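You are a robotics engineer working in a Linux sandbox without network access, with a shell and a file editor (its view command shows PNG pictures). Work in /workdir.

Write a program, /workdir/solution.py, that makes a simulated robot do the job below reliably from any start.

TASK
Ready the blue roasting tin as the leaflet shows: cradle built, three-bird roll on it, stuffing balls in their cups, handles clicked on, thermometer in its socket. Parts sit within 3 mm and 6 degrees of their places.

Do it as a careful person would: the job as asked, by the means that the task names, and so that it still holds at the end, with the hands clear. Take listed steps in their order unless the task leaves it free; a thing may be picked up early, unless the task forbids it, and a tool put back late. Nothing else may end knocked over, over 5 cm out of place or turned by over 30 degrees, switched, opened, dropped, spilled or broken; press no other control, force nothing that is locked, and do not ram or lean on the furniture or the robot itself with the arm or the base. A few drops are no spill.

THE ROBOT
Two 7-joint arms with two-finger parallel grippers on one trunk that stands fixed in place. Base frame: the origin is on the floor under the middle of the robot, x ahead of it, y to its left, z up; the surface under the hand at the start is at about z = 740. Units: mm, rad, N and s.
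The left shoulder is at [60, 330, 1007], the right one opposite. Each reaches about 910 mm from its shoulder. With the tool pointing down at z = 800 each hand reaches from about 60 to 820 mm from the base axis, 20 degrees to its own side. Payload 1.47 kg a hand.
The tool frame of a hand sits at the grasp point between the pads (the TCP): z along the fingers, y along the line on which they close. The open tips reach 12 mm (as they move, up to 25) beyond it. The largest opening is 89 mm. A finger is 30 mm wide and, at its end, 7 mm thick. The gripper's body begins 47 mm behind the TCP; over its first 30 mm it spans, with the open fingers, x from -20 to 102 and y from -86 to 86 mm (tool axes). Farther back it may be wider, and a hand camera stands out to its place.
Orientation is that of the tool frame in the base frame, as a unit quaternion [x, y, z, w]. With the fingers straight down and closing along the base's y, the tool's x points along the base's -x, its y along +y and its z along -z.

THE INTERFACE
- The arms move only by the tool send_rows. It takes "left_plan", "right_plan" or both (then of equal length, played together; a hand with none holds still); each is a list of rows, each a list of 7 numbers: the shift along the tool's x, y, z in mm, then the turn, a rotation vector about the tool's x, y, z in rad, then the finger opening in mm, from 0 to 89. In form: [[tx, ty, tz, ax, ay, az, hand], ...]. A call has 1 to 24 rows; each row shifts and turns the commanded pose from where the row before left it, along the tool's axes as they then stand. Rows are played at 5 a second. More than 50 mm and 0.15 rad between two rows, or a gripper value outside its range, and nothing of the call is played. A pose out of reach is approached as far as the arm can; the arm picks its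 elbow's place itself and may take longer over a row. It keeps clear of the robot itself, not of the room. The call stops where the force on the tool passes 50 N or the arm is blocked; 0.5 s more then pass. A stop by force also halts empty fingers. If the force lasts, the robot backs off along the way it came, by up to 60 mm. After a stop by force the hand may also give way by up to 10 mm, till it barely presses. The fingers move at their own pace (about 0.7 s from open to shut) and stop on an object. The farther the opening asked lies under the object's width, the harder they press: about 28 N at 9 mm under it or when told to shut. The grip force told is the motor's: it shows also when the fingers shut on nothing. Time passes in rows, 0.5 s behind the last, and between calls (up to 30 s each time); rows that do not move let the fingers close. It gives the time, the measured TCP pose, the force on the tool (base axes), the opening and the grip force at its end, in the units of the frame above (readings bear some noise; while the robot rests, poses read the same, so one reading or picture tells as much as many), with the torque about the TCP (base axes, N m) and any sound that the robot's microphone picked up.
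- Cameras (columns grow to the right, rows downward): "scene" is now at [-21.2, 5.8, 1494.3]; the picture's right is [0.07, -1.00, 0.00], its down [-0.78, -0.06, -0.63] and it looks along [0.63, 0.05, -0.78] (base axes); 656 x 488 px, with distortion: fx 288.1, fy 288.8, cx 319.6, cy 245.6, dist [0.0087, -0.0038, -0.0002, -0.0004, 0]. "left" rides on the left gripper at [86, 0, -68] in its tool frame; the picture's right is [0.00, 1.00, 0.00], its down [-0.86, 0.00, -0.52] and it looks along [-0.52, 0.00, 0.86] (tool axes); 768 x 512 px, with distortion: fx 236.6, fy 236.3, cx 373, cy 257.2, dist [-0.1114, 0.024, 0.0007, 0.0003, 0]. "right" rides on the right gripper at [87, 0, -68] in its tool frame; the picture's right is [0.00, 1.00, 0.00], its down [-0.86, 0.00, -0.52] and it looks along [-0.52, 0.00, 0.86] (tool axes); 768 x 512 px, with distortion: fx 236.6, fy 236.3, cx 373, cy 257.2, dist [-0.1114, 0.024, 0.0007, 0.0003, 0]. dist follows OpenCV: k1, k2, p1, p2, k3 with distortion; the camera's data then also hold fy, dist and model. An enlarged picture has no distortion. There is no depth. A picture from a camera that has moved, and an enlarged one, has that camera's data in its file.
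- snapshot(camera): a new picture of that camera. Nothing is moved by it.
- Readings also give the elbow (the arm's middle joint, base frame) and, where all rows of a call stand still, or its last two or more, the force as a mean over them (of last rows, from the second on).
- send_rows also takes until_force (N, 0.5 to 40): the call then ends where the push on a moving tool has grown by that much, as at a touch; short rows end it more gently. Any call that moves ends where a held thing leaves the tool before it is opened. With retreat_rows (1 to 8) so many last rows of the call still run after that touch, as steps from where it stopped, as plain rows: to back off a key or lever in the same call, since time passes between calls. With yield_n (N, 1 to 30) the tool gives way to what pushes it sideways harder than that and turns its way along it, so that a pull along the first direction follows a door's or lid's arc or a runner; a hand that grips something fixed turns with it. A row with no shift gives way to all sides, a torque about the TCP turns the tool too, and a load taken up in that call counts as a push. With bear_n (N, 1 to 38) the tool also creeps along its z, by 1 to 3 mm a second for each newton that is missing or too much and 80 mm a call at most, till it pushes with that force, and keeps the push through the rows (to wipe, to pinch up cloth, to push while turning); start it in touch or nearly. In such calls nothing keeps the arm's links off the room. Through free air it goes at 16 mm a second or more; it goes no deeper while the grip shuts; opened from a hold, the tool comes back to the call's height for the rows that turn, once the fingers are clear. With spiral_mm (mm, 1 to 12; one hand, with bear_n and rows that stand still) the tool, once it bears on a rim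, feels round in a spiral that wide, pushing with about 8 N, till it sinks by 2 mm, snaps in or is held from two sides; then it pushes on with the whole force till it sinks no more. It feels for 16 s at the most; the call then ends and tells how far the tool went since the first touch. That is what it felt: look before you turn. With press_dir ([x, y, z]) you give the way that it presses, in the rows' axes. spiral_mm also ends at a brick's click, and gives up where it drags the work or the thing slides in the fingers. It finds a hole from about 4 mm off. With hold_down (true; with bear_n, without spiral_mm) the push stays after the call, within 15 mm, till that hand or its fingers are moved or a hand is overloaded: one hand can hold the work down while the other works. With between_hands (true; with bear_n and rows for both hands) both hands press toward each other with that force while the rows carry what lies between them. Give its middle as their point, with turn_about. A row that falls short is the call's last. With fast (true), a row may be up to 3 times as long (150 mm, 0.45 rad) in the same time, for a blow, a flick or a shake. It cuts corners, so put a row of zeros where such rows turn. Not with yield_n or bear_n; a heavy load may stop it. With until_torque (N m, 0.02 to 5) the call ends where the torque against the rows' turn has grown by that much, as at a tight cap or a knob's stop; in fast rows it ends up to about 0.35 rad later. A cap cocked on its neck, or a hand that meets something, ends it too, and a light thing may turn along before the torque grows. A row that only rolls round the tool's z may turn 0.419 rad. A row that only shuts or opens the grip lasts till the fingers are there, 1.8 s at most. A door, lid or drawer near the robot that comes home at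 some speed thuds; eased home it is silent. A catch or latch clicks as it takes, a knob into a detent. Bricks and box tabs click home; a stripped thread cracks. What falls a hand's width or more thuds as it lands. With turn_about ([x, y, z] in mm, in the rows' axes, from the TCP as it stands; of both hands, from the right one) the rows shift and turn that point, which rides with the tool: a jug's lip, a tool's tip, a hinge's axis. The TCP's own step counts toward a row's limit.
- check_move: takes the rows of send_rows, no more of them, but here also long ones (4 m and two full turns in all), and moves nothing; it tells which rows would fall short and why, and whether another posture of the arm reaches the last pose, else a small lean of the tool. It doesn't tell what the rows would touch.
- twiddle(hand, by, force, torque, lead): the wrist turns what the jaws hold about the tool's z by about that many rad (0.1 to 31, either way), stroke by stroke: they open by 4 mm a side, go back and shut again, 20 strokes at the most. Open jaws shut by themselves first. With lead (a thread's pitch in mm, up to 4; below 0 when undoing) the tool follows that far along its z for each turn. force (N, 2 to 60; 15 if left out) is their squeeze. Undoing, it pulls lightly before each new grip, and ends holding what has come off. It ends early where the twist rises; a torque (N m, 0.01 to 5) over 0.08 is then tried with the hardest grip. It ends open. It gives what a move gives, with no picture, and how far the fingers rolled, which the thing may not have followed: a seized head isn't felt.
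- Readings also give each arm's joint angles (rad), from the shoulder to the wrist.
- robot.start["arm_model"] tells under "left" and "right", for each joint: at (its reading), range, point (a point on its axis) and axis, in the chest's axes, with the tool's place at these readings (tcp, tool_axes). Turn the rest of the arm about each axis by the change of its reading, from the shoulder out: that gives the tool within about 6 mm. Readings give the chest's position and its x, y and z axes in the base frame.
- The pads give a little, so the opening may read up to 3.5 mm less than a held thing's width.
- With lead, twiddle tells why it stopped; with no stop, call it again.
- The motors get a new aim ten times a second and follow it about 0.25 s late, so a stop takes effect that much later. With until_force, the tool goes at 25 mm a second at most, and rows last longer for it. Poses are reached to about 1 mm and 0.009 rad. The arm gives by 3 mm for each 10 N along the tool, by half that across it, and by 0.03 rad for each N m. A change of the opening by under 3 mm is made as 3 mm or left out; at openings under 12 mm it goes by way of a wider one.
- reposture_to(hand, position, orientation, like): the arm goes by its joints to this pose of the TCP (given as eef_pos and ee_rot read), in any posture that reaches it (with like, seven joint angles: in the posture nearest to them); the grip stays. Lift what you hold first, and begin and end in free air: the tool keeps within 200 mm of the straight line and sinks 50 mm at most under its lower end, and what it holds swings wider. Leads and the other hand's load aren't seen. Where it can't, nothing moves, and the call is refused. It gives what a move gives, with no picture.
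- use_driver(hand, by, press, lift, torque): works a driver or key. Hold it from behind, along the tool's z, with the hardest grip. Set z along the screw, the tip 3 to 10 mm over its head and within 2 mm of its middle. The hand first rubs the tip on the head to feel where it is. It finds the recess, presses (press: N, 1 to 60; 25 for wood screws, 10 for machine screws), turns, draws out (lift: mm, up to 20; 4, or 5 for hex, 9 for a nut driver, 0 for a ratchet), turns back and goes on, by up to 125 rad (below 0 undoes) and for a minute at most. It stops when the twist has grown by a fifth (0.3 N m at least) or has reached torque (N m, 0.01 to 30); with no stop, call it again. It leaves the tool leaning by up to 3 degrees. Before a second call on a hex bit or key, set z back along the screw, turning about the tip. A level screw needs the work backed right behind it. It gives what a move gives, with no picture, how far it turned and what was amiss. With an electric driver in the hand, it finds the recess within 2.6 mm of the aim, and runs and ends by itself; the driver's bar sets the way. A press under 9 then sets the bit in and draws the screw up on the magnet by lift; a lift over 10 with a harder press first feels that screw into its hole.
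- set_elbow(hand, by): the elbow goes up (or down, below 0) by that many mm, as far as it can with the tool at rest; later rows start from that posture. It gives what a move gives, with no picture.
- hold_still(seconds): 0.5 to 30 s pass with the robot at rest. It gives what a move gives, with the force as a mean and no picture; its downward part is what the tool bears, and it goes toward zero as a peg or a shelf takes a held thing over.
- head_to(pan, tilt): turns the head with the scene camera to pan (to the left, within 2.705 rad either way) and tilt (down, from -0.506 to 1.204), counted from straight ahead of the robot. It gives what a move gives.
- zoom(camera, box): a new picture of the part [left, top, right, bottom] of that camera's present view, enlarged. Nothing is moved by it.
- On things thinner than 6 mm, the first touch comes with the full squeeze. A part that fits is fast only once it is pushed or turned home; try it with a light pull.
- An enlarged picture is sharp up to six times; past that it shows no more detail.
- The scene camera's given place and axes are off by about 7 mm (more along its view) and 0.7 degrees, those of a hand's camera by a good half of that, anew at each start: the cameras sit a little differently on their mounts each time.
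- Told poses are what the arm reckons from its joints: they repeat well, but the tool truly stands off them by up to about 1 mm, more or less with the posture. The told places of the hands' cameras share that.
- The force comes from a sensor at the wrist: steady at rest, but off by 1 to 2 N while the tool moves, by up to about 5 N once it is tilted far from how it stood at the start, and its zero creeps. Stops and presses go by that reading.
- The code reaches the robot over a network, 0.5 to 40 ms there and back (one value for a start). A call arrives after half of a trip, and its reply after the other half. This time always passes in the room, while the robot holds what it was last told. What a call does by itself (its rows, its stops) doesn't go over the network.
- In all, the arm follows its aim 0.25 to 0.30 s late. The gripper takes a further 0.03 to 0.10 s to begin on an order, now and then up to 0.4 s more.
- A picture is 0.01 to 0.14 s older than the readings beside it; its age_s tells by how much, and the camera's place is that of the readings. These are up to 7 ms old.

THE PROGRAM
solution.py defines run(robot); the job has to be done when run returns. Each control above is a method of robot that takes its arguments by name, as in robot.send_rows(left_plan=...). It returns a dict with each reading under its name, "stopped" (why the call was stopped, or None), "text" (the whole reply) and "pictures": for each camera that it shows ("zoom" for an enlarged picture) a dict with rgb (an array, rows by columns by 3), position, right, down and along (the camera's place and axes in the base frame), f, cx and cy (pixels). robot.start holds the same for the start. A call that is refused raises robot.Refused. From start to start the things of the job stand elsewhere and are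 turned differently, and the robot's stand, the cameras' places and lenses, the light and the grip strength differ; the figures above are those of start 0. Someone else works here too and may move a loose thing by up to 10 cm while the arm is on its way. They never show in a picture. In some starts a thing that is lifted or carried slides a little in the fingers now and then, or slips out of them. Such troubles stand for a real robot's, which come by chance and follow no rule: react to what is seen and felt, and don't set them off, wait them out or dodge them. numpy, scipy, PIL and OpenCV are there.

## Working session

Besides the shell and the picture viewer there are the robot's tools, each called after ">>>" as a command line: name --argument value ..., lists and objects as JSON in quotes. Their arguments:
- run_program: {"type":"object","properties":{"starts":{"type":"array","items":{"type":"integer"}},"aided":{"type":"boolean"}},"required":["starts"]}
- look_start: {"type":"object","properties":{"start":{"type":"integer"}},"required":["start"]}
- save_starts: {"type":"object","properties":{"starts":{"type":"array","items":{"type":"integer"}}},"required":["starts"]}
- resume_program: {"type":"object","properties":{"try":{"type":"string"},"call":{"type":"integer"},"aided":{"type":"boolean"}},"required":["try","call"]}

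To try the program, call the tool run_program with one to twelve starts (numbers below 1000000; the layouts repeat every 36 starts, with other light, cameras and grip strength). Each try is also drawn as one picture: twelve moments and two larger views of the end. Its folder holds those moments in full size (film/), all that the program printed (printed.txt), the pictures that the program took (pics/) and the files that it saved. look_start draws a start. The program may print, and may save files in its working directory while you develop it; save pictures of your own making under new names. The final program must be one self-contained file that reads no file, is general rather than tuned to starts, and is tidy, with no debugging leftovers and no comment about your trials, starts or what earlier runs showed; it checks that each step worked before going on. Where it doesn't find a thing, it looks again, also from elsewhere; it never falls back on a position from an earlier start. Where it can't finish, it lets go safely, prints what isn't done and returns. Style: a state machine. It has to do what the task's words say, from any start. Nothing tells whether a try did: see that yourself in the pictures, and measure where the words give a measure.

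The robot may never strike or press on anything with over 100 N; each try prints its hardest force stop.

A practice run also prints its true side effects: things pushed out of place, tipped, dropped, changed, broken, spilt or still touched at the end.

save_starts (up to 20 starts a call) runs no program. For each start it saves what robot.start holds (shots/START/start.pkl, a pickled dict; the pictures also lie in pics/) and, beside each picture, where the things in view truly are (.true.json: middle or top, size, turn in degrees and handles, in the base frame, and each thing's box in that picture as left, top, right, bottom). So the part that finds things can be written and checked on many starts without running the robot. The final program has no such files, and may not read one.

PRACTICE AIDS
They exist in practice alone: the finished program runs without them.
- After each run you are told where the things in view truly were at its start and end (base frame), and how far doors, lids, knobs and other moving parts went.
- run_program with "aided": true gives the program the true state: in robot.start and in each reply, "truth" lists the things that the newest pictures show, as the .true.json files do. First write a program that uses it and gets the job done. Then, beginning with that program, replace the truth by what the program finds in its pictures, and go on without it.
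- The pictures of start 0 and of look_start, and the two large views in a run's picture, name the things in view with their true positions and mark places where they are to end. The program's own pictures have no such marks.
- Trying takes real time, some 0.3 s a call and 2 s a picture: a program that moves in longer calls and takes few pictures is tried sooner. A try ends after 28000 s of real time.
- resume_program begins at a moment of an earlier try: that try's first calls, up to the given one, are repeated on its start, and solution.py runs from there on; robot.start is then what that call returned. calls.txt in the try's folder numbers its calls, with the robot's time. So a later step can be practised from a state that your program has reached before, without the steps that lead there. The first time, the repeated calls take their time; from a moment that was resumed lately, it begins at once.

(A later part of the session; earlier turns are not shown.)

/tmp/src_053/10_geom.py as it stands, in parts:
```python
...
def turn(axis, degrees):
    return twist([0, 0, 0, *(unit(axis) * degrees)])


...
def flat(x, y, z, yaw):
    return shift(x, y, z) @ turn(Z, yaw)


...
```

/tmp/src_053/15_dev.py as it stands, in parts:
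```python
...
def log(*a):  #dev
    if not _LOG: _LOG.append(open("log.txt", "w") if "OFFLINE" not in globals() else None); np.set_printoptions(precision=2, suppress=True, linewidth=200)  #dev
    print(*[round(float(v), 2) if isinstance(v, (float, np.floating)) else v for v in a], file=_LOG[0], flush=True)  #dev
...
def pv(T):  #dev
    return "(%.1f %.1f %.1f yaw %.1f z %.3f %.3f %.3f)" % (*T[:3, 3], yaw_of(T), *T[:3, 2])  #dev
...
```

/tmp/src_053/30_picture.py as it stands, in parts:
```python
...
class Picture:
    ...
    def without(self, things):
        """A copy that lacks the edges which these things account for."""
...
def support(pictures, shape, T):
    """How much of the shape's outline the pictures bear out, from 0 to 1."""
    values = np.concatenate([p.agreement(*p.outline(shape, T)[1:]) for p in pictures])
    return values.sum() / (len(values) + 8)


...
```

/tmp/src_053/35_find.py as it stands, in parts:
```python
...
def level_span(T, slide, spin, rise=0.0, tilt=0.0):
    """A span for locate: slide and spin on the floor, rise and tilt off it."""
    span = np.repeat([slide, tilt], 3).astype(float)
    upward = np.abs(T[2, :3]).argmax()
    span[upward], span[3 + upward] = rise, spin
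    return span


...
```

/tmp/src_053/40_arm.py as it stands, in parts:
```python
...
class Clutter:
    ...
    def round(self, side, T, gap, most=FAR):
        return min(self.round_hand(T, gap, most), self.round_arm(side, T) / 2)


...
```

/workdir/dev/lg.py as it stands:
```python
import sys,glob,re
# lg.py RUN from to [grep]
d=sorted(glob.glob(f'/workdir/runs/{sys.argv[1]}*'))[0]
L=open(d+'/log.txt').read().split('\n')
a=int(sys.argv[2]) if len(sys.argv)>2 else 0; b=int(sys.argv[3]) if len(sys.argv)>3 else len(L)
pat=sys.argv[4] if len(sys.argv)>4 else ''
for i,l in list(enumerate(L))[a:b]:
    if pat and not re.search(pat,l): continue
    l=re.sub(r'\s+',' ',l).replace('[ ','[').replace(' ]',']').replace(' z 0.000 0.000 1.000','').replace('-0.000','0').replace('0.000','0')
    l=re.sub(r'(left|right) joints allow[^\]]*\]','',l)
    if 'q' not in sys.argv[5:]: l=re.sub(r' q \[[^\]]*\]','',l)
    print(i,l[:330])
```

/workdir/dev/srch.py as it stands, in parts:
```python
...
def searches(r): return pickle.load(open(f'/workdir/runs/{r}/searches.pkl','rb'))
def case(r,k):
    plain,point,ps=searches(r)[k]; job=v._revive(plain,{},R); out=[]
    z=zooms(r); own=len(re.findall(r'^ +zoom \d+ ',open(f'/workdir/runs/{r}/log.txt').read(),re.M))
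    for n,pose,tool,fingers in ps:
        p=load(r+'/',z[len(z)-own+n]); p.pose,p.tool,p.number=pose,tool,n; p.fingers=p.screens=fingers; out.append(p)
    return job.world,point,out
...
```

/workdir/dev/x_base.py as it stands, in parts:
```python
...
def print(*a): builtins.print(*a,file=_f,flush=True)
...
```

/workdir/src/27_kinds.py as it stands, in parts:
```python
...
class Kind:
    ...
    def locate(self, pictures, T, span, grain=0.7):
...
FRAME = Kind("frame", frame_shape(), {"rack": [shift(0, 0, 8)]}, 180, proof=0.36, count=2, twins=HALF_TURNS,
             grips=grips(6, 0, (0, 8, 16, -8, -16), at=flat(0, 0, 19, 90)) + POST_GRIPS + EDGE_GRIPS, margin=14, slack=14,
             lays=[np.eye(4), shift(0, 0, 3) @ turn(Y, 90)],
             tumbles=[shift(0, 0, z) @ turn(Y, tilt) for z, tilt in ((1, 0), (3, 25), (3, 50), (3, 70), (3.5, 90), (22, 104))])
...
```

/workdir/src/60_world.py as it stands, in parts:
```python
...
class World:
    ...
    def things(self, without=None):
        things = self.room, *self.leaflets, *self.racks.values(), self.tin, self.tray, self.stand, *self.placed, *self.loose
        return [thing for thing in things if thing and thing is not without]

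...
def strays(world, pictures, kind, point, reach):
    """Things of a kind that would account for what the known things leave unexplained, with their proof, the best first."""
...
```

```bash
cd /workdir; cat src/35_find.py
```

```text
# ---------------------------------------------------------------- finding things on the table

def morph(mask, operation, size):
    return cv2.morphologyEx(mask.astype(np.uint8), operation, np.ones((size, size), np.uint8)) > 0


class Overview:
    """A picture from above, with colour masks. What has been accounted for is wiped from it."""

    def __init__(self, picture):
        self.picture, self.whole = copy.copy(picture), picture
        self.free = np.ones(picture.rgb.shape[:2], bool)
        self.wipe(morph(picture.rgb.max(2) == 0, cv2.MORPH_DILATE, 9))
        red, green, blue = np.moveaxis(cv2.GaussianBlur(picture.tone, (0, 0), 1.2), 2, 0)
        tints = np.stack([red - blue, green - (red + blue) / 2, (red + green + blue) / 3])
        plain = self.free & (np.abs(tints[0] - np.median(tints[0][self.free])) < 0.1)
        warm, green, light = tints - np.median(tints[:, plain], axis=1)[:, None, None]
        brown = morph((warm > 0.12) & (green > -0.17) & (green < -0.005) & (light < -0.1), cv2.MORPH_OPEN, 3)
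        self.masks = {
            "blue": morph(morph(warm < -0.25, cv2.MORPH_OPEN, 5), cv2.MORPH_CLOSE, 110),
            "white": morph(light > 0.15, cv2.MORPH_CLOSE, 50),
            "red": morph((green < -0.17) & (warm > 0.35), cv2.MORPH_CLOSE, 9),
            "brown": morph(brown, cv2.MORPH_CLOSE, 9),
            "rack": morph(morph(brown, cv2.MORPH_CLOSE, 35), cv2.MORPH_DILATE, 21),
            "crust": (warm > 0.2) & (green > -0.03) & (green < 0.11) & (light < 0.35),
            "meat": morph((warm > 0.17) & (np.abs(green) < 0.07) & (light > 0.05), cv2.MORPH_CLOSE, 7),
            "tinted": morph((warm > 0.2) | (np.abs(green) > 0.07), cv2.MORPH_OPEN, 5)}

    def wipe(self, mask):
        self.free &= ~mask
        self.picture.fields = {0: self.picture.field(0) * self.free}

    def cover(self, thing):
        mask = np.zeros(self.free.shape, np.uint8)
        cv2.fillConvexPoly(mask, cv2.convexHull(self.picture.project(thing.skin).astype(np.int32)), 1)
        self.wipe(morph(mask, cv2.MORPH_DILATE, 7))

    def sample(self, mask, points):
        pixels = self.picture.project(points)
        u, v = np.moveaxis(np.clip(np.rint(pixels), 0, self.picture.size - 1).astype(np.int32), -1, 0)
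        return mask[v, u] & self.picture.shows(pixels, 0)

    def seeds(self, kind, sign):
        """The pixels on which the origin of such a thing could be."""
        if sign == "lines":
            return np.abs(self.picture.field(7)) > 0.12
        if sign == "edges":
            return cv2.GaussianBlur(np.abs(self.picture.field(0)), (0, 0), 8) > 0.12
        if sign == "corners":
            mixed = cv2.GaussianBlur(np.abs(self.picture.field(1)), (0, 0), 13) - np.abs(self.picture.field(13))
            return mixed > max(0.05, 1.6 * np.median(mixed[self.free]))
        breadth = np.median(np.ptp(kind.shape.skin, axis=0)) if sign == kind.colour else 0
        return morph(self.masks[sign] & self.free, cv2.MORPH_ERODE, int(breadth * 0.4) + 1)

    def leads(self, kind, sign, rests, low, high, tumbled=False):
        """Scores and rough poses between low and high at which the picture looks like this kind of thing, the best first."""
        picture, shape, seeds = self.picture, kind.shape, self.seeds(kind, sign)
        middle, size = shape.skin.mean(0), np.ptp(shape.skin, axis=0).max()
        step, period = max(3.0, size / 55), 360 if tumbled and kind is FRAME else kind.period
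        yaws = np.linspace(0, period, int(np.radians(period) * size / 3 / step) + 1, endpoint=False)
        grid = np.stack(np.meshgrid(np.arange(low[0], high[0], step), np.arange(low[1], high[1], step), [TABLE]), -1)
        grid, leads = grid.reshape(-1, 3), []
        field = np.pad(picture.field(0.4 * step * picture.scale(grid[0])), 1)
        for rest in rests:
            origins = grid[self.sample(seeds, grid + rest[:3, 3])]
            tiles = np.floor((origins[:, :2] - low) / (130 if tumbled else 260)) @ [100, 1]
            for tile, yaw in itertools.product(np.unique(tiles), yaws):
                spots = origins[tiles == tile]
                T = flat(*spots.mean(0), yaw) @ rest
                offsets = (spots - spots.mean(0))[:, None]
                points, pixels, normals = picture.outline(shape, T, 70, framed=False, screened=False)
                scales = (picture.f / (picture.eye[2] - carry(T, points)[:, 2])).astype(np.float32)
                u, v = ((np.float32(pixels[:, k] + 1.5) - np.float32(offsets[..., 1 - k]) * scales)
                        .clip(0, picture.size[k] + 1).astype(np.int32) for k in (0, 1))
                scores = (field[v, u] @ np.complex64((normals @ [1, -1j]) ** 2)).real / max(len(points), 1)
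                if kind.colour:
                    inner = carry(T, 0.85 * shape.skin[::len(shape.skin) // 30] + 0.15 * middle)
                    scores *= self.sample(self.masks[kind.colour], inner + offsets).mean(1)
                for _ in range(kind.count + 1):
                    k = scores.argmax()
                    leads.append((scores[k], shift(*offsets[k, 0]) @ T))
                    scores[np.linalg.norm(offsets[:, 0] - offsets[k, 0], axis=1) < 14] = -1
        return sorted((lead for lead in leads if lead[0] > 0.25 * kind.proof), key=lambda lead: -lead[0])

    def hunt(self, kind, low, high, count=1, others=(), wipe=True):
        """Up to count things of a kind, clear of each other and of the others. The usual ways to lie come first."""
        things = []
        for sign, rests in kind.rests.items():
            tried, wanted = {}, count - len(things)
            for _, T in self.leads(kind, sign, rests, np.array(low), np.array(high)) if wanted else ():
                if len(tried) < 2 * wanted + 3 and not any(overlap(Thing(kind, T), other)
                                                           for other in (*tried, *things, *others)):
                    T, proof = locate([self.picture], kind.shape, T, level_span(T, 5, 5 * bool(kind.period)), 1.0)
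                    tried[Thing(kind, T)] = proof
            log(kind.name, sign, [round(float(v), 2) for v in tried.values()])  #dev
            for thing in sorted(tried, key=tried.get, reverse=True):
                if len(things) < count and tried[thing] > kind.proof and not any(overlap(thing, t) for t in things):
                    things.append(thing)
            for thing in things if wipe else ():
                self.cover(thing)
        return things

    def lumps(self):
        """Points on whatever coloured things are left: the flat brown racks, and the rest as tall as it may be."""
        picture = self.picture
        pixels = np.stack(np.meshgrid(*(np.arange(2, n, 5) for n in picture.size)), -1).reshape(-1, 2)
        racks = morph(self.masks["brown"] & self.free, cv2.MORPH_OPEN, 13)
        spots = picture.at_height(pixels, TABLE + 7)
        points = [spots[self.sample(racks, spots)]]
        other = morph(morph(self.masks["tinted"] & self.free & ~self.masks["rack"], cv2.MORPH_OPEN, 9),
                      cv2.MORPH_CLOSE, 15)
        spots = picture.at_height(pixels, TABLE)
        for _ in range(12):
            spots = spots[self.sample(other, spots)] + [0, 0, 6]
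            points.append(spots)
        return np.concatenate(points)


def level_span(T, slide, spin, rise=0.0, tilt=0.0):
    """A span for locate: slide and spin on the floor, rise and tilt off it."""
    span = np.repeat([slide, tilt], 3).astype(float)
    upward = np.abs(T[2, :3]).argmax()
    span[upward], span[3 + upward] = rise, spin
    return span


def overlap(a, b):
    """Whether two things would take up the same room."""
    if np.linalg.norm(a.pose[:3, 3] - b.pose[:3, 3]) > 300:
        return False
    return (cKDTree(b.skin).query(a.skin[::3], distance_upper_bound=6)[0] < 6).mean() > 0.08


def ball_in(picture, centre):
    """The ray to the middle of the ball near centre, its outline (mm, about the middle) and how sure that is."""
    warmth = cv2.GaussianBlur(picture.tone[..., 0] - picture.tone[..., 2], (0, 0), 0.35 * picture.scale(centre))
    angles = np.radians(np.arange(0, 360, 6))
    spokes, distance = np.c_[np.cos(angles), np.sin(angles)], np.linalg.norm(centre - picture.eye)
    for reach in (12, 6, 3, 3):
        disc = axes_pose(centre, picture.pose[:3, 0], centre - picture.eye)
        radii = np.arange(15.6 - reach - 1, 15.6 + reach + 1, 0.1)
        points = centre + (spokes @ disc[:3, :2].T)[:, None] * radii[:, None]
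        pixels = picture.project(points)
        profile = cv2.remap(warmth, pixels.astype(np.float32), None, cv2.INTER_LINEAR, borderMode=cv2.BORDER_REPLICATE)
        drop = profile[:, :-20] - profile[:, 20:]
        rows, best = np.arange(len(angles)), drop.argmax(1)
        shown = picture.shows(pixels[rows, best + 20]) & ~hidden(points[:, len(radii) // 2], picture.eye,
                                                                 picture.screens, 1.0)
        good = shown & (drop[rows, best] > 0.08)
        if good.sum() < 15:
            return disc[:3, 2], spokes * 15.6, 0.0
        rim = spokes[good] * radii[best[good] + 10, None]
        fit = least_squares(lambda v: np.r_[np.linalg.norm(rim - v[:2], axis=1) - v[2], (v[2] - 15.6) * (reach > 3) * 9],
                            [0, 0, 15.6], loss="cauchy", f_scale=1.5)
        centre = picture.eye + distance * unit(carry(disc, (*fit.x[:2], 0)) - picture.eye)
    close = np.abs(fit.fun[:-1]) < 2.2
    return unit(centre - picture.eye), (rim - fit.x[:2])[close], close.sum() / shown.sum() * (abs(fit.x[2] - 15.6) < 2)


def locate_ball(pictures, T, span):
    """Like locate, for the lumpy balls: where the rays to their middles meet. These seem 1 mm too high from the side."""
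    weights, sums, proofs, middle = np.diag((0.4 / np.maximum(span[:3], 0.05)) ** 2), np.zeros(3), [], T[:3, 3] + Z
    for picture in pictures:
        ray, _, proof = ball_in(picture, middle)
        across = (np.eye(3) - np.outer(ray, ray)) * (proof > BALL.proof)
        weights, sums = weights + across, sums + across @ (picture.eye - middle)
        proofs.append(proof)
    return shift(*np.linalg.solve(weights, sums)) @ T, max(proofs)


def calibrate(*targets):
    """The mount of the camera that saw the targets, and how far each of them stands off its expected pose.

    A target is a shape, how far off it may be (mm, degrees) and its views: a picture, the expected and the seen pose."""
    slack = np.array([(6, 6, 12, 0.7, 0.7, 0.7)] + [target[1] for target in targets], float)
    views = [(k, shape, *view) for k, (shape, _, some) in enumerate(targets, 1) for view in some]
    v = np.zeros(slack.size)

    def poses(values):
        return [twist(row) for row in values.reshape(-1, 6) * slack]

    def residuals(values):
        offs = poses(values)
        return np.concatenate([misfit(p, match, expected @ offs[k], p.told @ offs[0])
                               for (k, _, p, expected, _), match in zip(views, found)] + [2 * values])

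    for reach in (1.2, 1.0, 0.7, 0.6):
        found = [p.matches(shape, seen, max(1.5, reach * p.scale(seen[:3, 3]))) for _, shape, p, _, seen in views]
        v = least_squares(residuals, v, method="lm", max_nfev=1500, ftol=1e-5).x
        views = [(k, shape, p, expected, expected @ poses(v)[k]) for k, shape, p, expected, _ in views]
        for view in views:
            view[2].pose = view[2].told @ poses(v)[0]
    return poses(v)


def finger_views(pictures):
    """Views of the open fingers for calibrate, from the pictures of one hand's camera."""
    bare = [copy.copy(picture) for picture in pictures]
    for picture in bare:
        picture.screens = []
    offs = [inverse(p.tool) @ locate([p], FINGERS, p.tool, [9, 9, 12, 0, 0, 1], 0.5)[0] for p in bare]
    off = max(offs, key=lambda off: sum(support([p], FINGERS, p.tool @ off) for p in bare))
    return [(picture, picture.tool, picture.tool @ off) for picture in bare]
```

```bash
cd /workdir; python3 dev/lg.py 059_start6 150 256 | grep -v " play \| zoom " | cut -c1-170 | grep -v " l t " | head -50; python3 dev/fits.py 059_start6 640 2 34 35 36 55x
```

```text
150 == CHOOSE
151 checkpoint 2 call 65
152 move left frame (495.9 357.0 791.7 yaw 8.3 z 0 0 -1.000) -> (614.5 14.7 787.7 yaw 0.0 z 0 0 -1.000) True
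153 == AIM
155  r t 143.2 [519.52 -200.04 1100.21] e [-0.48 0.04 -0.21 0. 0.23 0.34] F [0.2 -0.2 0.] M [0.05 0.03 0.] gap 88.8 0.0 
156  r t 145.3 [259.52 -450.34 1170.21] e [-260.48 250.34 -70.21 0.34 0.11 0.23] F [0.3 -0.2 -0.1] M [0.03 0.05 0.] gap 88.8 0.0 
164  fit frame (497.1 357.5 748.5 yaw 98.2 z -0.003 -0.004 1.000) moved [0.35 -1.27 0.5 -0.21 -0.2 -0.04] proof 0.66
165  fit frame (497.1 357.5 748.5 yaw 98.2 z -0.004 -0.004 1.000) moved [0.37 -1.29 0.5 -0.24 -0.22 -0.04] proof 0.66
166 == GRASP
170  fit frame (496.6 357.5 748.5 yaw 98.2 z -0.003 -0.004 1.000) moved [0.05 0.47 0. -0. 0. -0.04] proof 0.7
175 held [-0.26 0.18 0.04 0.11 -0.02 -0.19]
177  fit frame (496.9 357.7 748.5 yaw -82.0 z -0.004 0.003 1.000) moved [-0.02 0.14 -0.23 0.12 -0.32 -0.06] proof 0.67
178  in hand [-0.21 -0.27 0.26 -0.32 0.09 0.06]
179 == LIFT
183  fit frame (495.5 357.6 799.0 yaw -82.0 z 0.006 0.004 1.000) moved [0. -0.62 0.76 -0.58 0. 0.] proof 0.64
184  in hand [-0.39 -0.27 -0.49 -0.32 -0.49 0.06]
185  fit frame (495.4 357.6 799.1 yaw -82.0 z 0.007 0.004 1.000) moved [0. -0.65 0.83 -0.62 0. 0.] proof 0.64
186  in hand [-0.39 -0.27 -0.56 -0.32 -0.53 0.06]
187  slid? [0.62 0.64 0.64]
188 == CARRY
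189 checkpoint 3 call 79
192 SETBACK the arm was stopped on its way
193 == RECOVER
194 checkpoint 4 call 80
197 LOST frame
198 == INSPECT
199 checkpoint 5 call 81
206  fit tin (614.5 110.3 740.1 yaw -90.1 z 0 0 1.000) moved [-0.27 -0.09 0.09 -0.01 0.02 -0.04] proof 0.78
207 == CHOOSE
208 checkpoint 6 call 85
209 == SEARCH
225 searching [541.98 226.05 740.] [34, 35, 36]
226  fit frame (502.7 315.0 747.6 yaw 96.2 z -0.001 0.013 1.000) moved [5.43 -0.72 -0.38 0.02 0.77 -2.] proof 0.34
227 strays frame [('(530.9 268.2 742.1 yaw 109.5 z -0.251 0.706 0.662)', 0.61)]
228 strays frame []
229 == CHOOSE
230 checkpoint 7 call 94
231 == SEARCH
249 searching [614.57 110.14 740.] [37, 38, 39]
250  fit ball (541.5 -91.7 758.3 yaw 0.0) moved [-0.57 0.47 -0.86 0. 0. 0.] proof 1.0
251  fit thermometer (794.0 206.1 760.1 yaw 38.0 z 0.750 0.617 0.237) moved [-1.09 -0.03 -0.07 -0.87 -0.23 0.] proof 0.61
252 strays frame []
253 == CHOOSE
254 checkpoint 8 call 104
255 SETBACK a frame is not in sightTraceback (most recent call last):
  File "/workdir/dev/fits.py", line 16, in <module>
    n=int(a.rstrip('x')); items=[]; p=pic(r,n)
                                      ~~~^^^^^
  File "/workdir/dev/fits.py", line 9, in pic
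    d=rundir(r); z=zooms(d); own=len(re.findall(r'^ +zoom \d+ ',open(f'/workdir/runs/{d}/log.txt').read(),re.M)); p=load(d+'/',z[len(z)-own+n])
                                                                                                                    ~~~~^^^^^^^^^^^^^^^^^^^^^^^
  File "/workdir/dev/v.py", line 8, in load
    f=glob.glob(f'/workdir/runs/{run}'+('' if run.endswith('/') else '*')+f'/pics/{n:03d}_*.png')[0]
      ~~~~~~~~~~~~~~~~~~~~~~~~~~~~~~~~~~~~~~~~~~~~~~~~~~~~~~~~~~~~~~~~~~~~~~~~~~~~~~~~~~~~~~~~~~~^^^
IndexError: list index out of range
```

View /workdir/m1.png

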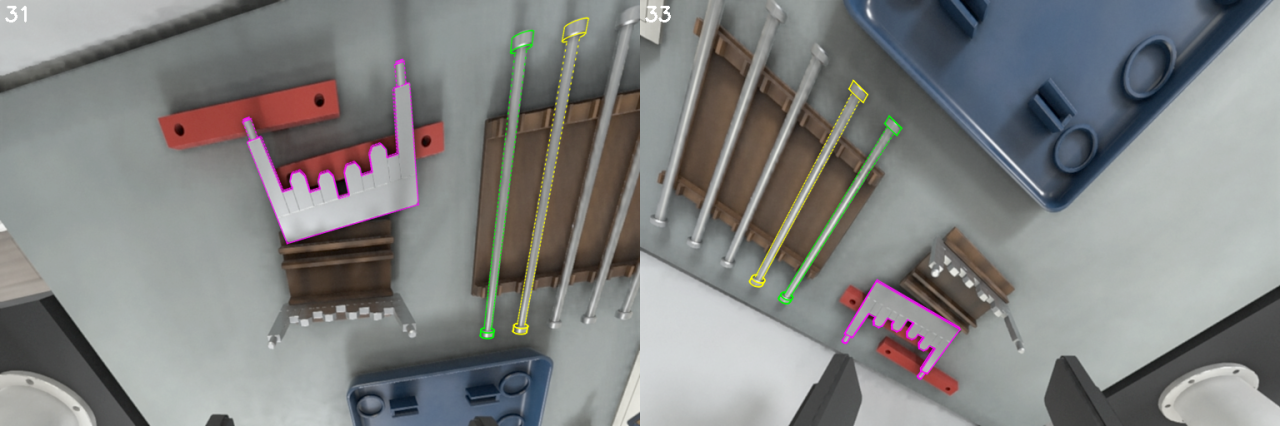

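```bash
cd /workdir; ls runs/059_start6/pics | wc -l; ls runs/059_start6/pics | sed -n '1,6p;$p'; grep -c "^ *zoom" runs/059_start6/log.txt; cat dev/v.py | head -30; df -h /workdir | tail -1
```

```text
632
000_left.json
000_left.png
000_right.json
000_right.png
000_scene.json
000_scene.png
999_zoom.png
313
import sys,glob,json,pickle,time
OFFLINE=1
sys.path.insert(0,'/workdir/dev')
for _f in sorted(glob.glob('/workdir/src/[0-8]*.py')): exec(compile(open(_f).read(),_f,'exec'))
from PIL import Image
np.set_printoptions(precision=2,suppress=True,linewidth=170)
def load(run,n,mount=np.eye(4)):
    f=glob.glob(f'/workdir/runs/{run}'+('' if run.endswith('/') else '*')+f'/pics/{n:03d}_*.png')[0]
    c=json.load(open(f[:-4]+'.json')); c['rgb']=np.array(Image.open(f).convert('RGB')); return Picture(c,mount)
def draw(p,items,s=1,gamma=1.0):
    im=cv2.resize(p.rgb,None,fx=s,fy=s,interpolation=cv2.INTER_CUBIC)
    if gamma!=1: im=(255*(im/255.)**gamma).astype(np.uint8)
    cols=[(255,255,0),(0,255,0),(255,0,255),(0,255,255)]
    for k,(sh,T) in enumerate(items):
        _,px,n=p.outline(sh,T)
        for (u,v),(a,b) in zip((px+0.5)*s-0.5,n):
            cv2.line(im,(int((u-1.2*b)*16),int((v+1.2*a)*16)),(int((u+1.2*b)*16),int((v-1.2*a)*16)),cols[k%4],1,cv2.LINE_AA,4)
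    return im
def sheet(ims,cols=2,out='/workdir/m1.png',w=None):
    if w: ims=[cv2.resize(i,(w,w*2//3),interpolation=cv2.INTER_AREA) for i in ims]
    ims=list(ims)
    while len(ims)%cols: ims.append(ims[0]*0)
    Image.fromarray(np.vstack([np.hstack(ims[k:k+cols]) for k in range(0,len(ims),cols)])).save(out)
def tri(obs):
    A=np.zeros((3,3));b=np.zeros(3); L=[(p.eye,p.rays(uv)) for p,uv in obs]
    for o,d in L:
        M=np.eye(3)-np.outer(d,d);A+=M;b+=M@o
    p=np.linalg.solve(A,b)
    return p,np.array([np.linalg.norm(np.cross(p-o,d)) for o,d in L])
def top(p,c,half,z,s=3):
/dev/vda        252G   13G   69G  16% /
```

```bash
cd /workdir; grep -n "def zooms" -A3 dev/*.py
```

```text
dev/v.py:38:def zooms(d): return sorted(int(f.split('/')[-1][:3]) for f in glob.glob(f'/workdir/runs/{d}/pics/*_zoom.png'))
dev/v.py-39-def overhead(k,run='008'):
dev/v.py-40-    d=f'{run}_start{k}'
dev/v.py-41-    return from_above([load(d+'/',n) for n in zooms(d)[:6]],(150,-560),(1000,700))
```

```bash
cd /workdir; sed -i "s/int(f.split('\/')\[-1\]\[:3\])/int(f.split('\/')[-1].split('_')[0])/" dev/v.py; python3 dev/fits.py 059_start6 640 2 34 35 36 55x
```

```text
(no output)
```

View /workdir/m1.png

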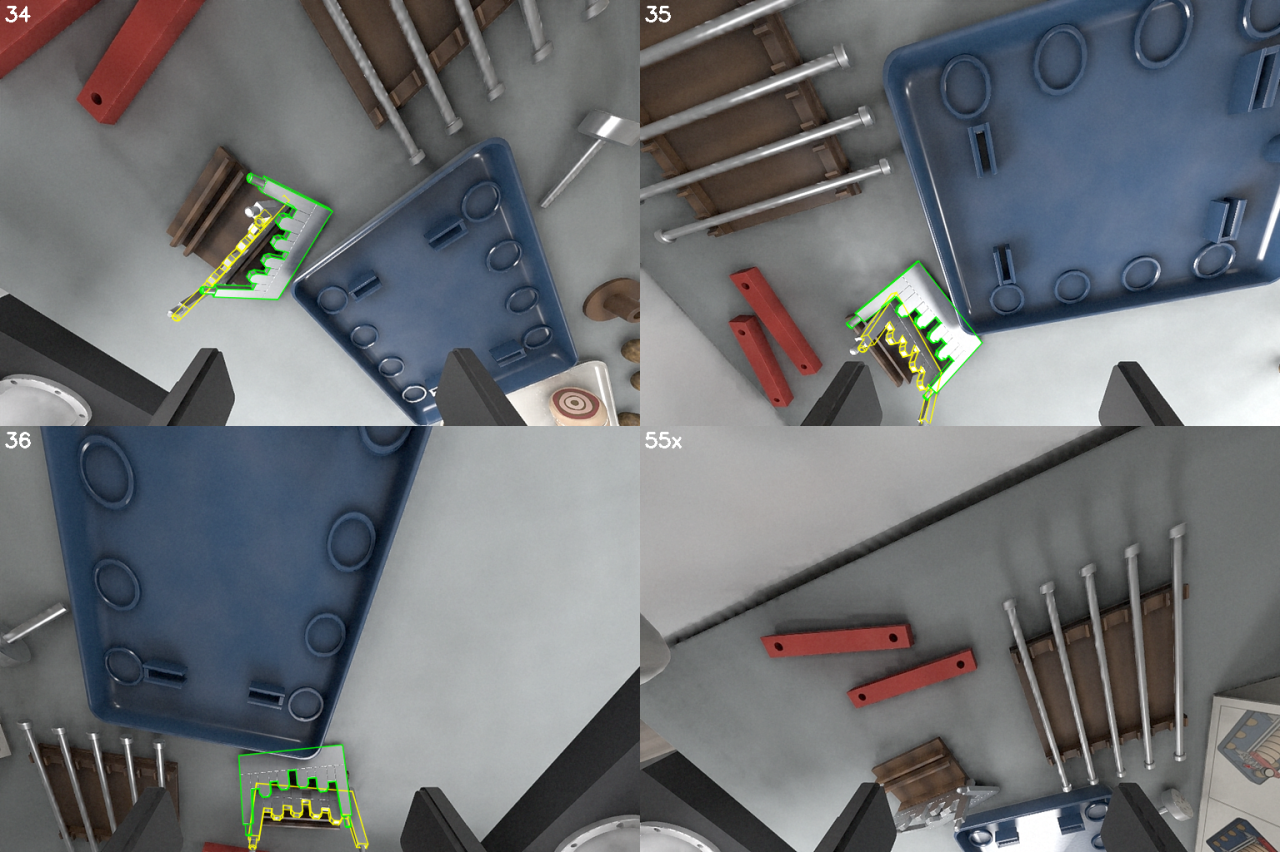

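```bash
cd /workdir; python3 dev/lg.py 059_start7 0 99999 'searching|strays frame .+\(|SETBACK|LOST|^move|SLID|in hand|seat height' | cut -c1-200 | sed -n 1,75p
```

```text
130 searching [548.07 423.27 748.] [21, 22, 23] close frame
131 strays frame [('(546.8 423.3 747.3 yaw 88.8 z 0 0.005 1.000)', 0.53)]
132 strays frame [('(548.0 471.5 747.7 yaw 88.8 z -0.001 0.001 1.000)', 0.54)]
156 searching [762.13 224.72 759.4] [24, 25, 26] close thermometer
163 move left frame (546.8 423.5 791.0 yaw -1.2 z 0 -0.005 -1.000) -> (641.0 172.1 787.7 yaw -91.4 z 0 0 -1.000) True
187  in hand [1.27 -0.42 -1.1 -0.24 0.25 0.]
193  in hand [1.52 -0.42 -1.03 -0.24 0.43 0.]
195  in hand [1.55 -0.42 -0.95 -0.24 0.5 0.]
201 SETBACK the arm was stopped on its way
206 LOST frame
234 searching [588.55 309.6 740.] [34, 35, 36]
238 strays frame [('(570.5 339.1 739.6 yaw 54.7 z 0.001 0.003 1.000)', 0.43)]
259 searching [570.53 339.09 739.64] [37, 38, 39] close frame
260 strays frame [('(570.7 339.3 740.1 yaw 54.8 z 0 0.002 1.000)', 0.53)]
263 move left frame (547.4 471.8 790.8 yaw -1.1 z -0.004 0.016 -1.000) -> (641.2 172.1 787.7 yaw 88.5 z 0 0 -1.000) True
287  in hand [0.74 -0.53 -1.9 -0.45 0.28 -0.01]
293  in hand [0.58 -0.54 -3.44 -0.45 -0.83 -0.01]
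295  in hand [0.59 -0.54 -3.57 -0.45 -0.91 -0.01]
307  in hand [0.01 -0.53 -2.37 -0.45 -0.35 -0.01]
309  in hand [0.04 -0.53 -2.51 -0.45 -0.43 -0.01]
333 seat height -0.75 error [-0.01 0.56]
353 move left frame (570.7 339.4 783.8 yaw -35.2 z 0 -0.002 -1.000) -> (451.1 176.7 787.7 yaw -91.5 z 0 0 -1.000) True
379  in hand [0.49 -0.37 -1.25 -0.11 0.08 -0.02]
385  in hand [-0.57 -0.37 -1.58 -0.11 -0.64 -0.02]
387  in hand [-0.58 -0.37 -1.66 -0.11 -0.7 -0.02]
393 SETBACK the arm was stopped on its way
441  in hand [6.21 -0.34 13.8 -0.11 -21.96 -0.]
443 SLID [5.29 0.03 14.78 -0.01 -22.03 0.04]
660 SETBACK the frame doesn't find its way in
863 SETBACK the frame doesn't find its way in
868 LOST frame
903 searching [448.32 166.05 740.] [74, 75, 76]
925 searching [546.28 174.54 740.] [77, 78, 79]
930 SETBACK a frame is not in sight
982 searching [546.28 174.54 740.] [86, 87, 88]
1005 searching [306.28 304.54 740.] [89, 90, 91]
1026 searching [306.28 44.54 740.] [92, 93, 94]
1053 searching [546.28 454.54 740.] [95, 96, 97]
1059 strays frame [('(601.9 457.3 746.1 yaw 135.0 z -0.989 0.073 0.131)', 0.29)]
1078 searching [546.28 -105.46 740.] [98, 99, 100]
1086 strays frame [('(565.7 -250.2 755.3 yaw -120.3 z 0.003 -0.985 0.173)', 0.3), ('(565.1 -251.1 742.1 yaw -71.1 z 0.010 -0.987 0.159)', 0.27)]
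1109 searching [716.28 304.54 740.] [101, 102, 103]
1112 strays frame [('(550.2 469.9 759.1 yaw 88.1 z -0.125 -0.171 0.977)', 0.42), ('(540.1 423.3 761.7 yaw 88.5 z 0.172 -0.017 0.985)', 0.28), ('(540.2 427.9 757.9 yaw 83.9 z 0.088 -0.015 0.996)', 0.27
1133 searching [550.16 469.95 759.14] [104, 105, 106] close frame
1153 searching [716.28 44.54 740.] [107, 108, 109]
1181 searching [306.28 534.54 740.] [110, 111, 112]
1206 searching [306.28 -185.46 740.] [113, 114, 115]
1213 SETBACK a frame is not in sight
1263 searching [546.46 174.87 740.] [122, 123, 124]
1265 strays frame [('(429.1 203.8 756.4 yaw 6.8 z 0.234 -0.123 0.964)', 0.28)]
1286 searching [306.46 304.87 740.] [125, 126, 127]
1307 searching [306.46 44.87 740.] [128, 129, 130]
1334 searching [546.46 454.87 740.] [131, 132, 133]
1359 searching [546.46 -105.13 740.] [134, 135, 136]
1367 strays frame [('(565.9 -249.6 756.7 yaw -137.5 z 0.002 -0.994 0.111)', 0.33)]
1390 searching [716.46 304.87 740.] [137, 138, 139]
1393 strays frame [('(543.3 423.4 754.1 yaw -91.6 z -0.111 -0.004 0.994)', 0.35), ('(831.5 449.2 740.2 yaw -0.6 z -0.097 0.065 0.993)', 0.25)]
1414 searching [716.46 44.87 740.] [140, 141, 142]
1419 strays frame [('(649.4 24.9 758.3 yaw 90.1 z -0.147 0.063 0.987)', 0.49), ('(640.4 24.9 758.5 yaw 90.1 z 0.160 0.062 0.985)', 0.44)]
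1440 searching [649.36 24.91 758.31] [143, 144, 145] close frame
1462 searching [640.44 24.89 758.49] [146, 147, 148] close frame
1486 searching [306.46 534.87 740.] [149, 150, 151]
1512 searching [306.46 -185.13 740.] [152, 153, 154]
1519 SETBACK a frame is not in sight
1569 searching [546.46 174.87 740.] [161, 162, 163]
1592 searching [306.46 304.87 740.] [164, 165, 166]
1613 searching [306.46 44.87 740.] [167, 168, 169]
1640 searching [546.46 454.87 740.] [170, 171, 172]
1665 searching [546.46 -105.13 740.] [173, 174, 175]
1673 strays frame [('(565.6 -249.4 756.8 yaw -138.1 z 0.003 -0.996 0.085)', 0.33), ('(577.3 -249.5 757.7 yaw -146.4 z -0.009 -0.996 0.085)', 0.3)]
1696 searching [716.46 304.87 740.] [176, 177, 178]
1720 searching [716.46 44.87 740.] [179, 180, 181]
1725 strays frame [('(649.6 24.7 756.8 yaw 90.2 z -0.325 0.063 0.944)', 0.58)]
1728 move left frame (638.7 27.6 798.9 yaw 0.9 z 0.190 -0.066 -0.980) -> (451.2 173.5 787.4 yaw -91.5 z 0.004 0.139 -0.990) True
1753 SETBACK the fingers missed the frame
```

```bash
cd /workdir; python3 dev/lg.py 059_start7 378 470 | grep -v " play \|in view" | cut -c1-220 | head -60; python3 dev/fits.py 059_start7 640 2 71x 72x 74x 77x
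```

```text
378  fit frame (571.5 339.1 741.2 yaw -125.2 z -0.003 0.002 1.000) moved [-0.29 0.82 1.13 0.05 -0.11 0.02] proof 0.57
379  in hand [0.49 -0.37 -1.25 -0.11 0.08 -0.02]
380 == LIFT
382  l t 324.8 [571.17 339.01 833.92] e [0.74 -0. -0.18 -0.2 -0.03 0.07] F [-0.5 0.4 -1.4] M [-0.07 -0.07 0.01] gap 6.0 22.3 
383  zoom 53 [131, 159, 659, 512]
384  fit frame (570.7 339.8 791.7 yaw -125.2 z 0.006 -0.005 1.000) moved [-0. -1.61 0.33 -0.72 -0. 0.] proof 0.69
385  in hand [-0.57 -0.37 -1.58 -0.11 -0.64 -0.02]
386  fit frame (570.6 339.8 791.8 yaw -125.2 z 0.007 -0.006 1.000) moved [0. -1.67 0.42 -0.78 -0. 0.] proof 0.69
387  in hand [-0.58 -0.37 -1.66 -0.11 -0.7 -0.02]
388  slid? [0.66 0.69 0.69]
389 == CARRY
390 checkpoint 15 call 147
392  l t 327.9 [516.08 265.2 835.22] e [0.03 0.22 0.25 0.1 -0.02 -0.12] F [-0.4 0.5 -0.5] M [-0.09 -0.04 0.] gap 20.0 0.1 INJECTED: the held thing left the tool 
393 SETBACK the arm was stopped on its way
394 == RECOVER
395 checkpoint 16 call 148
397  l t 330.3 [515.78 265.3 875.81] e [-0.2 0.43 -0.35 0.2 -0.08 0.14] F [-0.4 0.5 -1.] M [-0.08 -0.04 0.01] gap 6.0 22.6 
398 == SURVEY
400  l t 332.9 [518.29 232.02 987.62] e [0.46 0.48 0.12 0.01 -0.18 0.1] F [-0.4 0.7 -1.5] M [-0.1 -0.04 0.01] gap 6.0 22.2 
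402  l t 335.5 [519.87 199.08 1100.42] e [-0.13 0.92 -0.42 0. -0. 0.46] F [-0.4 0.6 -1.4] M [-0.09 -0.03 0.01] gap 6.0 23.1 
403  l t 337.4 [229.57 359.59 1200.12] e [-290.43 -159.6 -100.11 -0.23 -0. -0.] F [-0.3 0.3 -1.3] M [-0.04 -0.03 0.01] gap 6.0 22.9 
404  zoom 54 [370, 251, 634, 447]
405  zoom 55 [232, 221, 454, 386]
406  zoom 56 [120, 193, 313, 337]
407  zoom 57 [411, 166, 581, 293]
408  zoom 58 [299, 147, 448, 258]
409  zoom 59 [199, 126, 341, 231]
410 leaflet (831.3 240.5 740.0 yaw -0.1) 0.84
429 == CARRY
430 checkpoint 17 call 158
431  l t 341.4 [519.27 200.39 1100.22] e [289.27 159.61 99.78 -0.23 0. 0.] F [-0.5 0.5 -1.6] M [-0.08 -0.04 0.01] gap 6.0 22.2 
433  l t 345.2 [487.8 188.73 976.82] e [-0.39 0.37 0.71 -0.17 -0.18 -0.02] F [-0.1 0.3 -1.5] M [-0.06 -0.01 0.01] gap 6.0 22.6 
435  l t 348.4 [450.62 176.76 837.72] e [-0.25 -0.48 -0.16 0. 0.19 -0.04] F [-0.5 0.7 -0.7] M [-0.02 -0.07 0.01] gap 6.0 22.7 
436  zoom 60 [201, 31, 723, 380]
437  fit tin (546.2 174.9 740.4 yaw -1.4 z -0.002 0.001 1.000) moved [0.12 0.68 0.44 -0.04 -0.12 0.12] proof 0.72
438  zoom 61 [131, 159, 659, 512]
439  fit frame (450.6 181.7 792.4 yaw -1.4 z -0.002 0.073 0.997) moved [0. 4.33 -3.01 -4.39 -0. -0.] proof 0.06
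440  fit frame (450.3 166.7 783.5 yaw -1.4 z 0.006 0.372 0.928) moved [0. -10.68 -11.87 -22.03 -0. -0.] proof 0.39
441  in hand [6.21 -0.34 13.8 -0.11 -21.96 -0.]
442  slid? [0.18 0.18 0.39]
443 SLID [5.29 0.03 14.78 -0.01 -22.03 0.04]
444 == CARRY
445 checkpoint 18 call 163
447  l t 352.2 [450.7 179.87 840.71] e [0.1 -0.73 -0.56 0.46 0.18 -0.44] F [-2.4 2.2 -0.3] M [0.08 0.1 0.15] gap 8.8 23.0 
449  l t 355.4 [451.67 181.55 843.33] e [0.41 0.33 -0.05 0.1 -0.29 -0.07] F [-0.5 0.5 -1.4] M [-0.09 -0.04 0.02] gap 6.0 22.2 
451  l t 358.5 [451.54 184.6 846.06] e [0. -0.28 0.14 -0.15 0.06 -0.09] F [-0.5 0.7 -1.3] M [-0.11 -0.06 0.03] gap 6.0 21.9 
453  l t 361.7 [451.58 187.17 849.56] e [-0.01 -0.16 -0.31 0.07 0.25 -0.24] F [-0.7 0.8 -1.4] M [-0.12 -0.08 0.05] gap 6.0 22.2 
454  zoom 62 [22, 104, 498, 422]
455  fit tin (546.3 175.0 739.7 yaw -1.5 z -0.002 0 1.000) moved [0.17 0.46 -0.26 -0.02 -0.09 -0.04] proof 0.74
456  zoom 63 [82, 108, 686, 512]
457  fit frame (452.0 181.1 794.8 yaw 178.8 z 0.001 0.059 0.998) moved [-0. -5.07 -0.67 3.12 0. 0.] proof 0.11
458  fit frame (451.7 163.8 773.2 yaw 178.8 z 0.006 0.304 0.953) moved [-0. 12.06 -22.39 17.42 0. 0.] proof 0.33
459  slid? [0.1 0.1 0.1]
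460 == SEAT
461 checkpoint 19 call 169
463  l t 363.7 [451.38 188.19 825.46] e [0.19 0.14 -0.33 -0.04 -0.01 0.15] F [-0.5 0.2 -1.] M [-0.1 -0.06 0.05] gap 6.0 22.0 
465  l t 366.8 [452.18 188.19 821.66] e [2.19 -0.66 -4.58 -0.04 -0.01 0.15] F [-0.3 0.6 -0.1] M [-0.11 -0.05 0.04] gap 6.0 22.2 stopped in row 13 (left hand): the force on the tool changed by as much as was asked; the 
467  l t 367.8 [451.39 188.19 824.46] e [-0.24 0.14 0.57 -0.12 -0.09 0.13] F [-1. 0.7 -1.2] M [-0.11 -0.06 0.04] gap 6.0 21.8 
469  l t 368.8 [452.78 187.49 825.26] e [0.74 0.32 0.16 0.04 -0.09 0.17] F [-0.7 0.7 -1.3] M [-0.12 -0.06 0.04] gap 6.0 21.9 
```

View /workdir/m1.png

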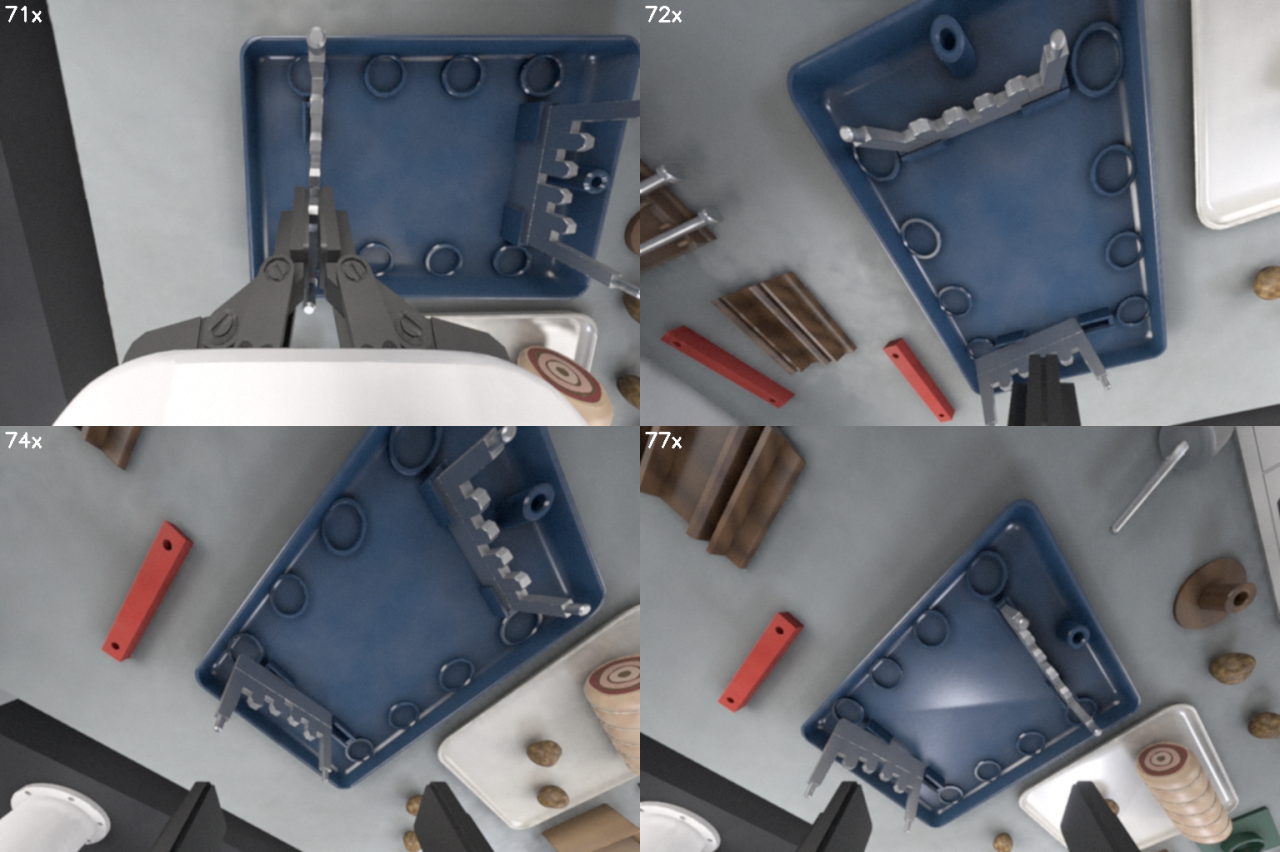

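```bash
cd /workdir; cat > /tmp/t3.py <<'E'
import glob,re,numpy as np,collections
D=collections.defaultdict(list)
for f in sorted(glob.glob('runs/04[02]_*/log.txt')+glob.glob('runs/05[3-9]_*/log.txt')):
    kind=None
    for i,l in enumerate(open(f)):
        m=re.match(r'move \w+ (\w+)',l)
        if m: kind=m.group(1)
        if 'slid?' in l:
            p=[float(x) for x in l.split('[')[1].split(']')[0].split()]; D[kind].append((max(p),f.split('/')[1],i))
for k,vs in D.items():
    vs.sort(); print(k,len(vs),np.percentile([v[0] for v in vs],[1,5,25,50]).round(2),[(v[0],v[1][:3]+'s'+v[1][9:],v[2]) for v in vs[:7]])
E
python3 /tmp/t3.py; cat > /tmp/t4.py <<'E'
import sys; sys.path.insert(0,'/workdir/dev')
from srch import *
r='059_start7'; S=searches(r); ks=[k for k,s in enumerate(S) if s[2][0][0] in (74,77,86,122)]
for k in ks:
    w,point,ps=case(r,k); t0=time.time(); f=strays(w,ps,FRAME,point,190); print(k,point,[(pv(t.pose),round(p,2)) for t,p in f],round(time.time()-t0))
    best=None
    views=[p.without(w.things()) for p in ps]
    for tilt in (-15,):
      for roll in (0,8,-8):
        T=flat(450,200,756,-2)@turn(Y,tilt)@turn(X,roll)
        T,p=FRAME.locate(views,T,level_span(T,12,6,10,10),1.0); T,p=FRAME.locate(views,T,level_span(T,5,5,5,10)); print('   ',pv(T),round(p,2),round(support(ps,FRAME.shape,T),2))
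E
python3 /tmp/t4.py
```

```text
frame 167 [0.32 0.51 0.61 0.68] [(0.1, '059s7', 459), (0.18, '059s7', 708), (0.39, '059s7', 442), (0.43, '053s24', 536), (0.44, '053s24', 525), (0.45, '042s15', 273), (0.5, '059s2', 1051)]
rod 286 [0.52 0.54 0.59 0.65] [(0.5, '040s2', 743), (0.51, '040s1', 645), (0.52, '040s1', 548), (0.52, '040s2', 485), (0.52, '040s2', 578), (0.52, '042s15', 351), (0.53, '040s1', 380)]
roll 58 [0.58 0.6  0.67 0.73] [(0.57, '053s19', 1007), (0.58, '040s0', 1476), (0.59, '053s19', 1020), (0.6, '040s1', 863), (0.61, '040s0', 1501), (0.62, '040s1', 836), (0.62, '040s1', 850)]
handle 116 [0.62 0.67 0.75 0.78] [(0.62, '040s1', 1785), (0.62, '053s26', 1743), (0.64, '040s1', 1624), (0.64, '042s3', 1566), (0.65, '053s25', 1694), (0.66, '040s7', 1620), (0.67, '042s3', 1717)]
thermometer 94 [0.45 0.52 0.68 0.76] [(0.45, '040s1', 1947), (0.45, '040s1', 2039), (0.45, '053s18', 1779), (0.49, '040s1', 2051), (0.51, '040s12', 2036), (0.52, '053s18', 1809), (0.53, '040s11', 1950)]
None 1 [0.73 0.73 0.73 0.73] [(0.73, '057s21', 13)]
4 [448.32 166.05 740.  ] [] 62
    (452.5 208.0 755.9 yaw -1.9 z -0.290 -0.201 0.936) 0.46 0.5
    (452.5 207.9 755.9 yaw -1.9 z -0.290 -0.200 0.936) 0.46 0.5
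    (452.6 207.9 756.0 yaw -1.9 z -0.292 -0.199 0.935) 0.46 0.5
5 [546.28 174.54 740.  ] [] 66
    (452.2 207.8 755.7 yaw -1.9 z -0.297 -0.202 0.933) 0.44 0.48
    (452.2 207.8 755.6 yaw -1.9 z -0.297 -0.202 0.933) 0.44 0.48
    (452.0 207.9 755.5 yaw -1.8 z -0.291 -0.204 0.935) 0.44 0.48
6 [546.28 174.54 740.  ] [] 68
    (452.3 207.6 755.5 yaw -1.8 z -0.291 -0.203 0.935) 0.44 0.48
    (452.3 207.6 755.5 yaw -1.8 z -0.291 -0.203 0.935) 0.44 0.48
    (452.3 207.6 755.5 yaw -1.8 z -0.291 -0.202 0.935) 0.44 0.48
16 [546.46 174.87 740.  ] [('(429.1 203.8 756.4 yaw 6.8 z 0.234 -0.123 0.964)', np.float64(0.28))] 68
    (452.2 207.6 755.5 yaw -1.9 z -0.292 -0.201 0.935) 0.44 0.48
    (452.2 207.6 755.5 yaw -1.9 z -0.292 -0.201 0.935) 0.44 0.48
    (452.1 207.6 755.5 yaw -1.8 z -0.290 -0.202 0.936) 0.44 0.48
```

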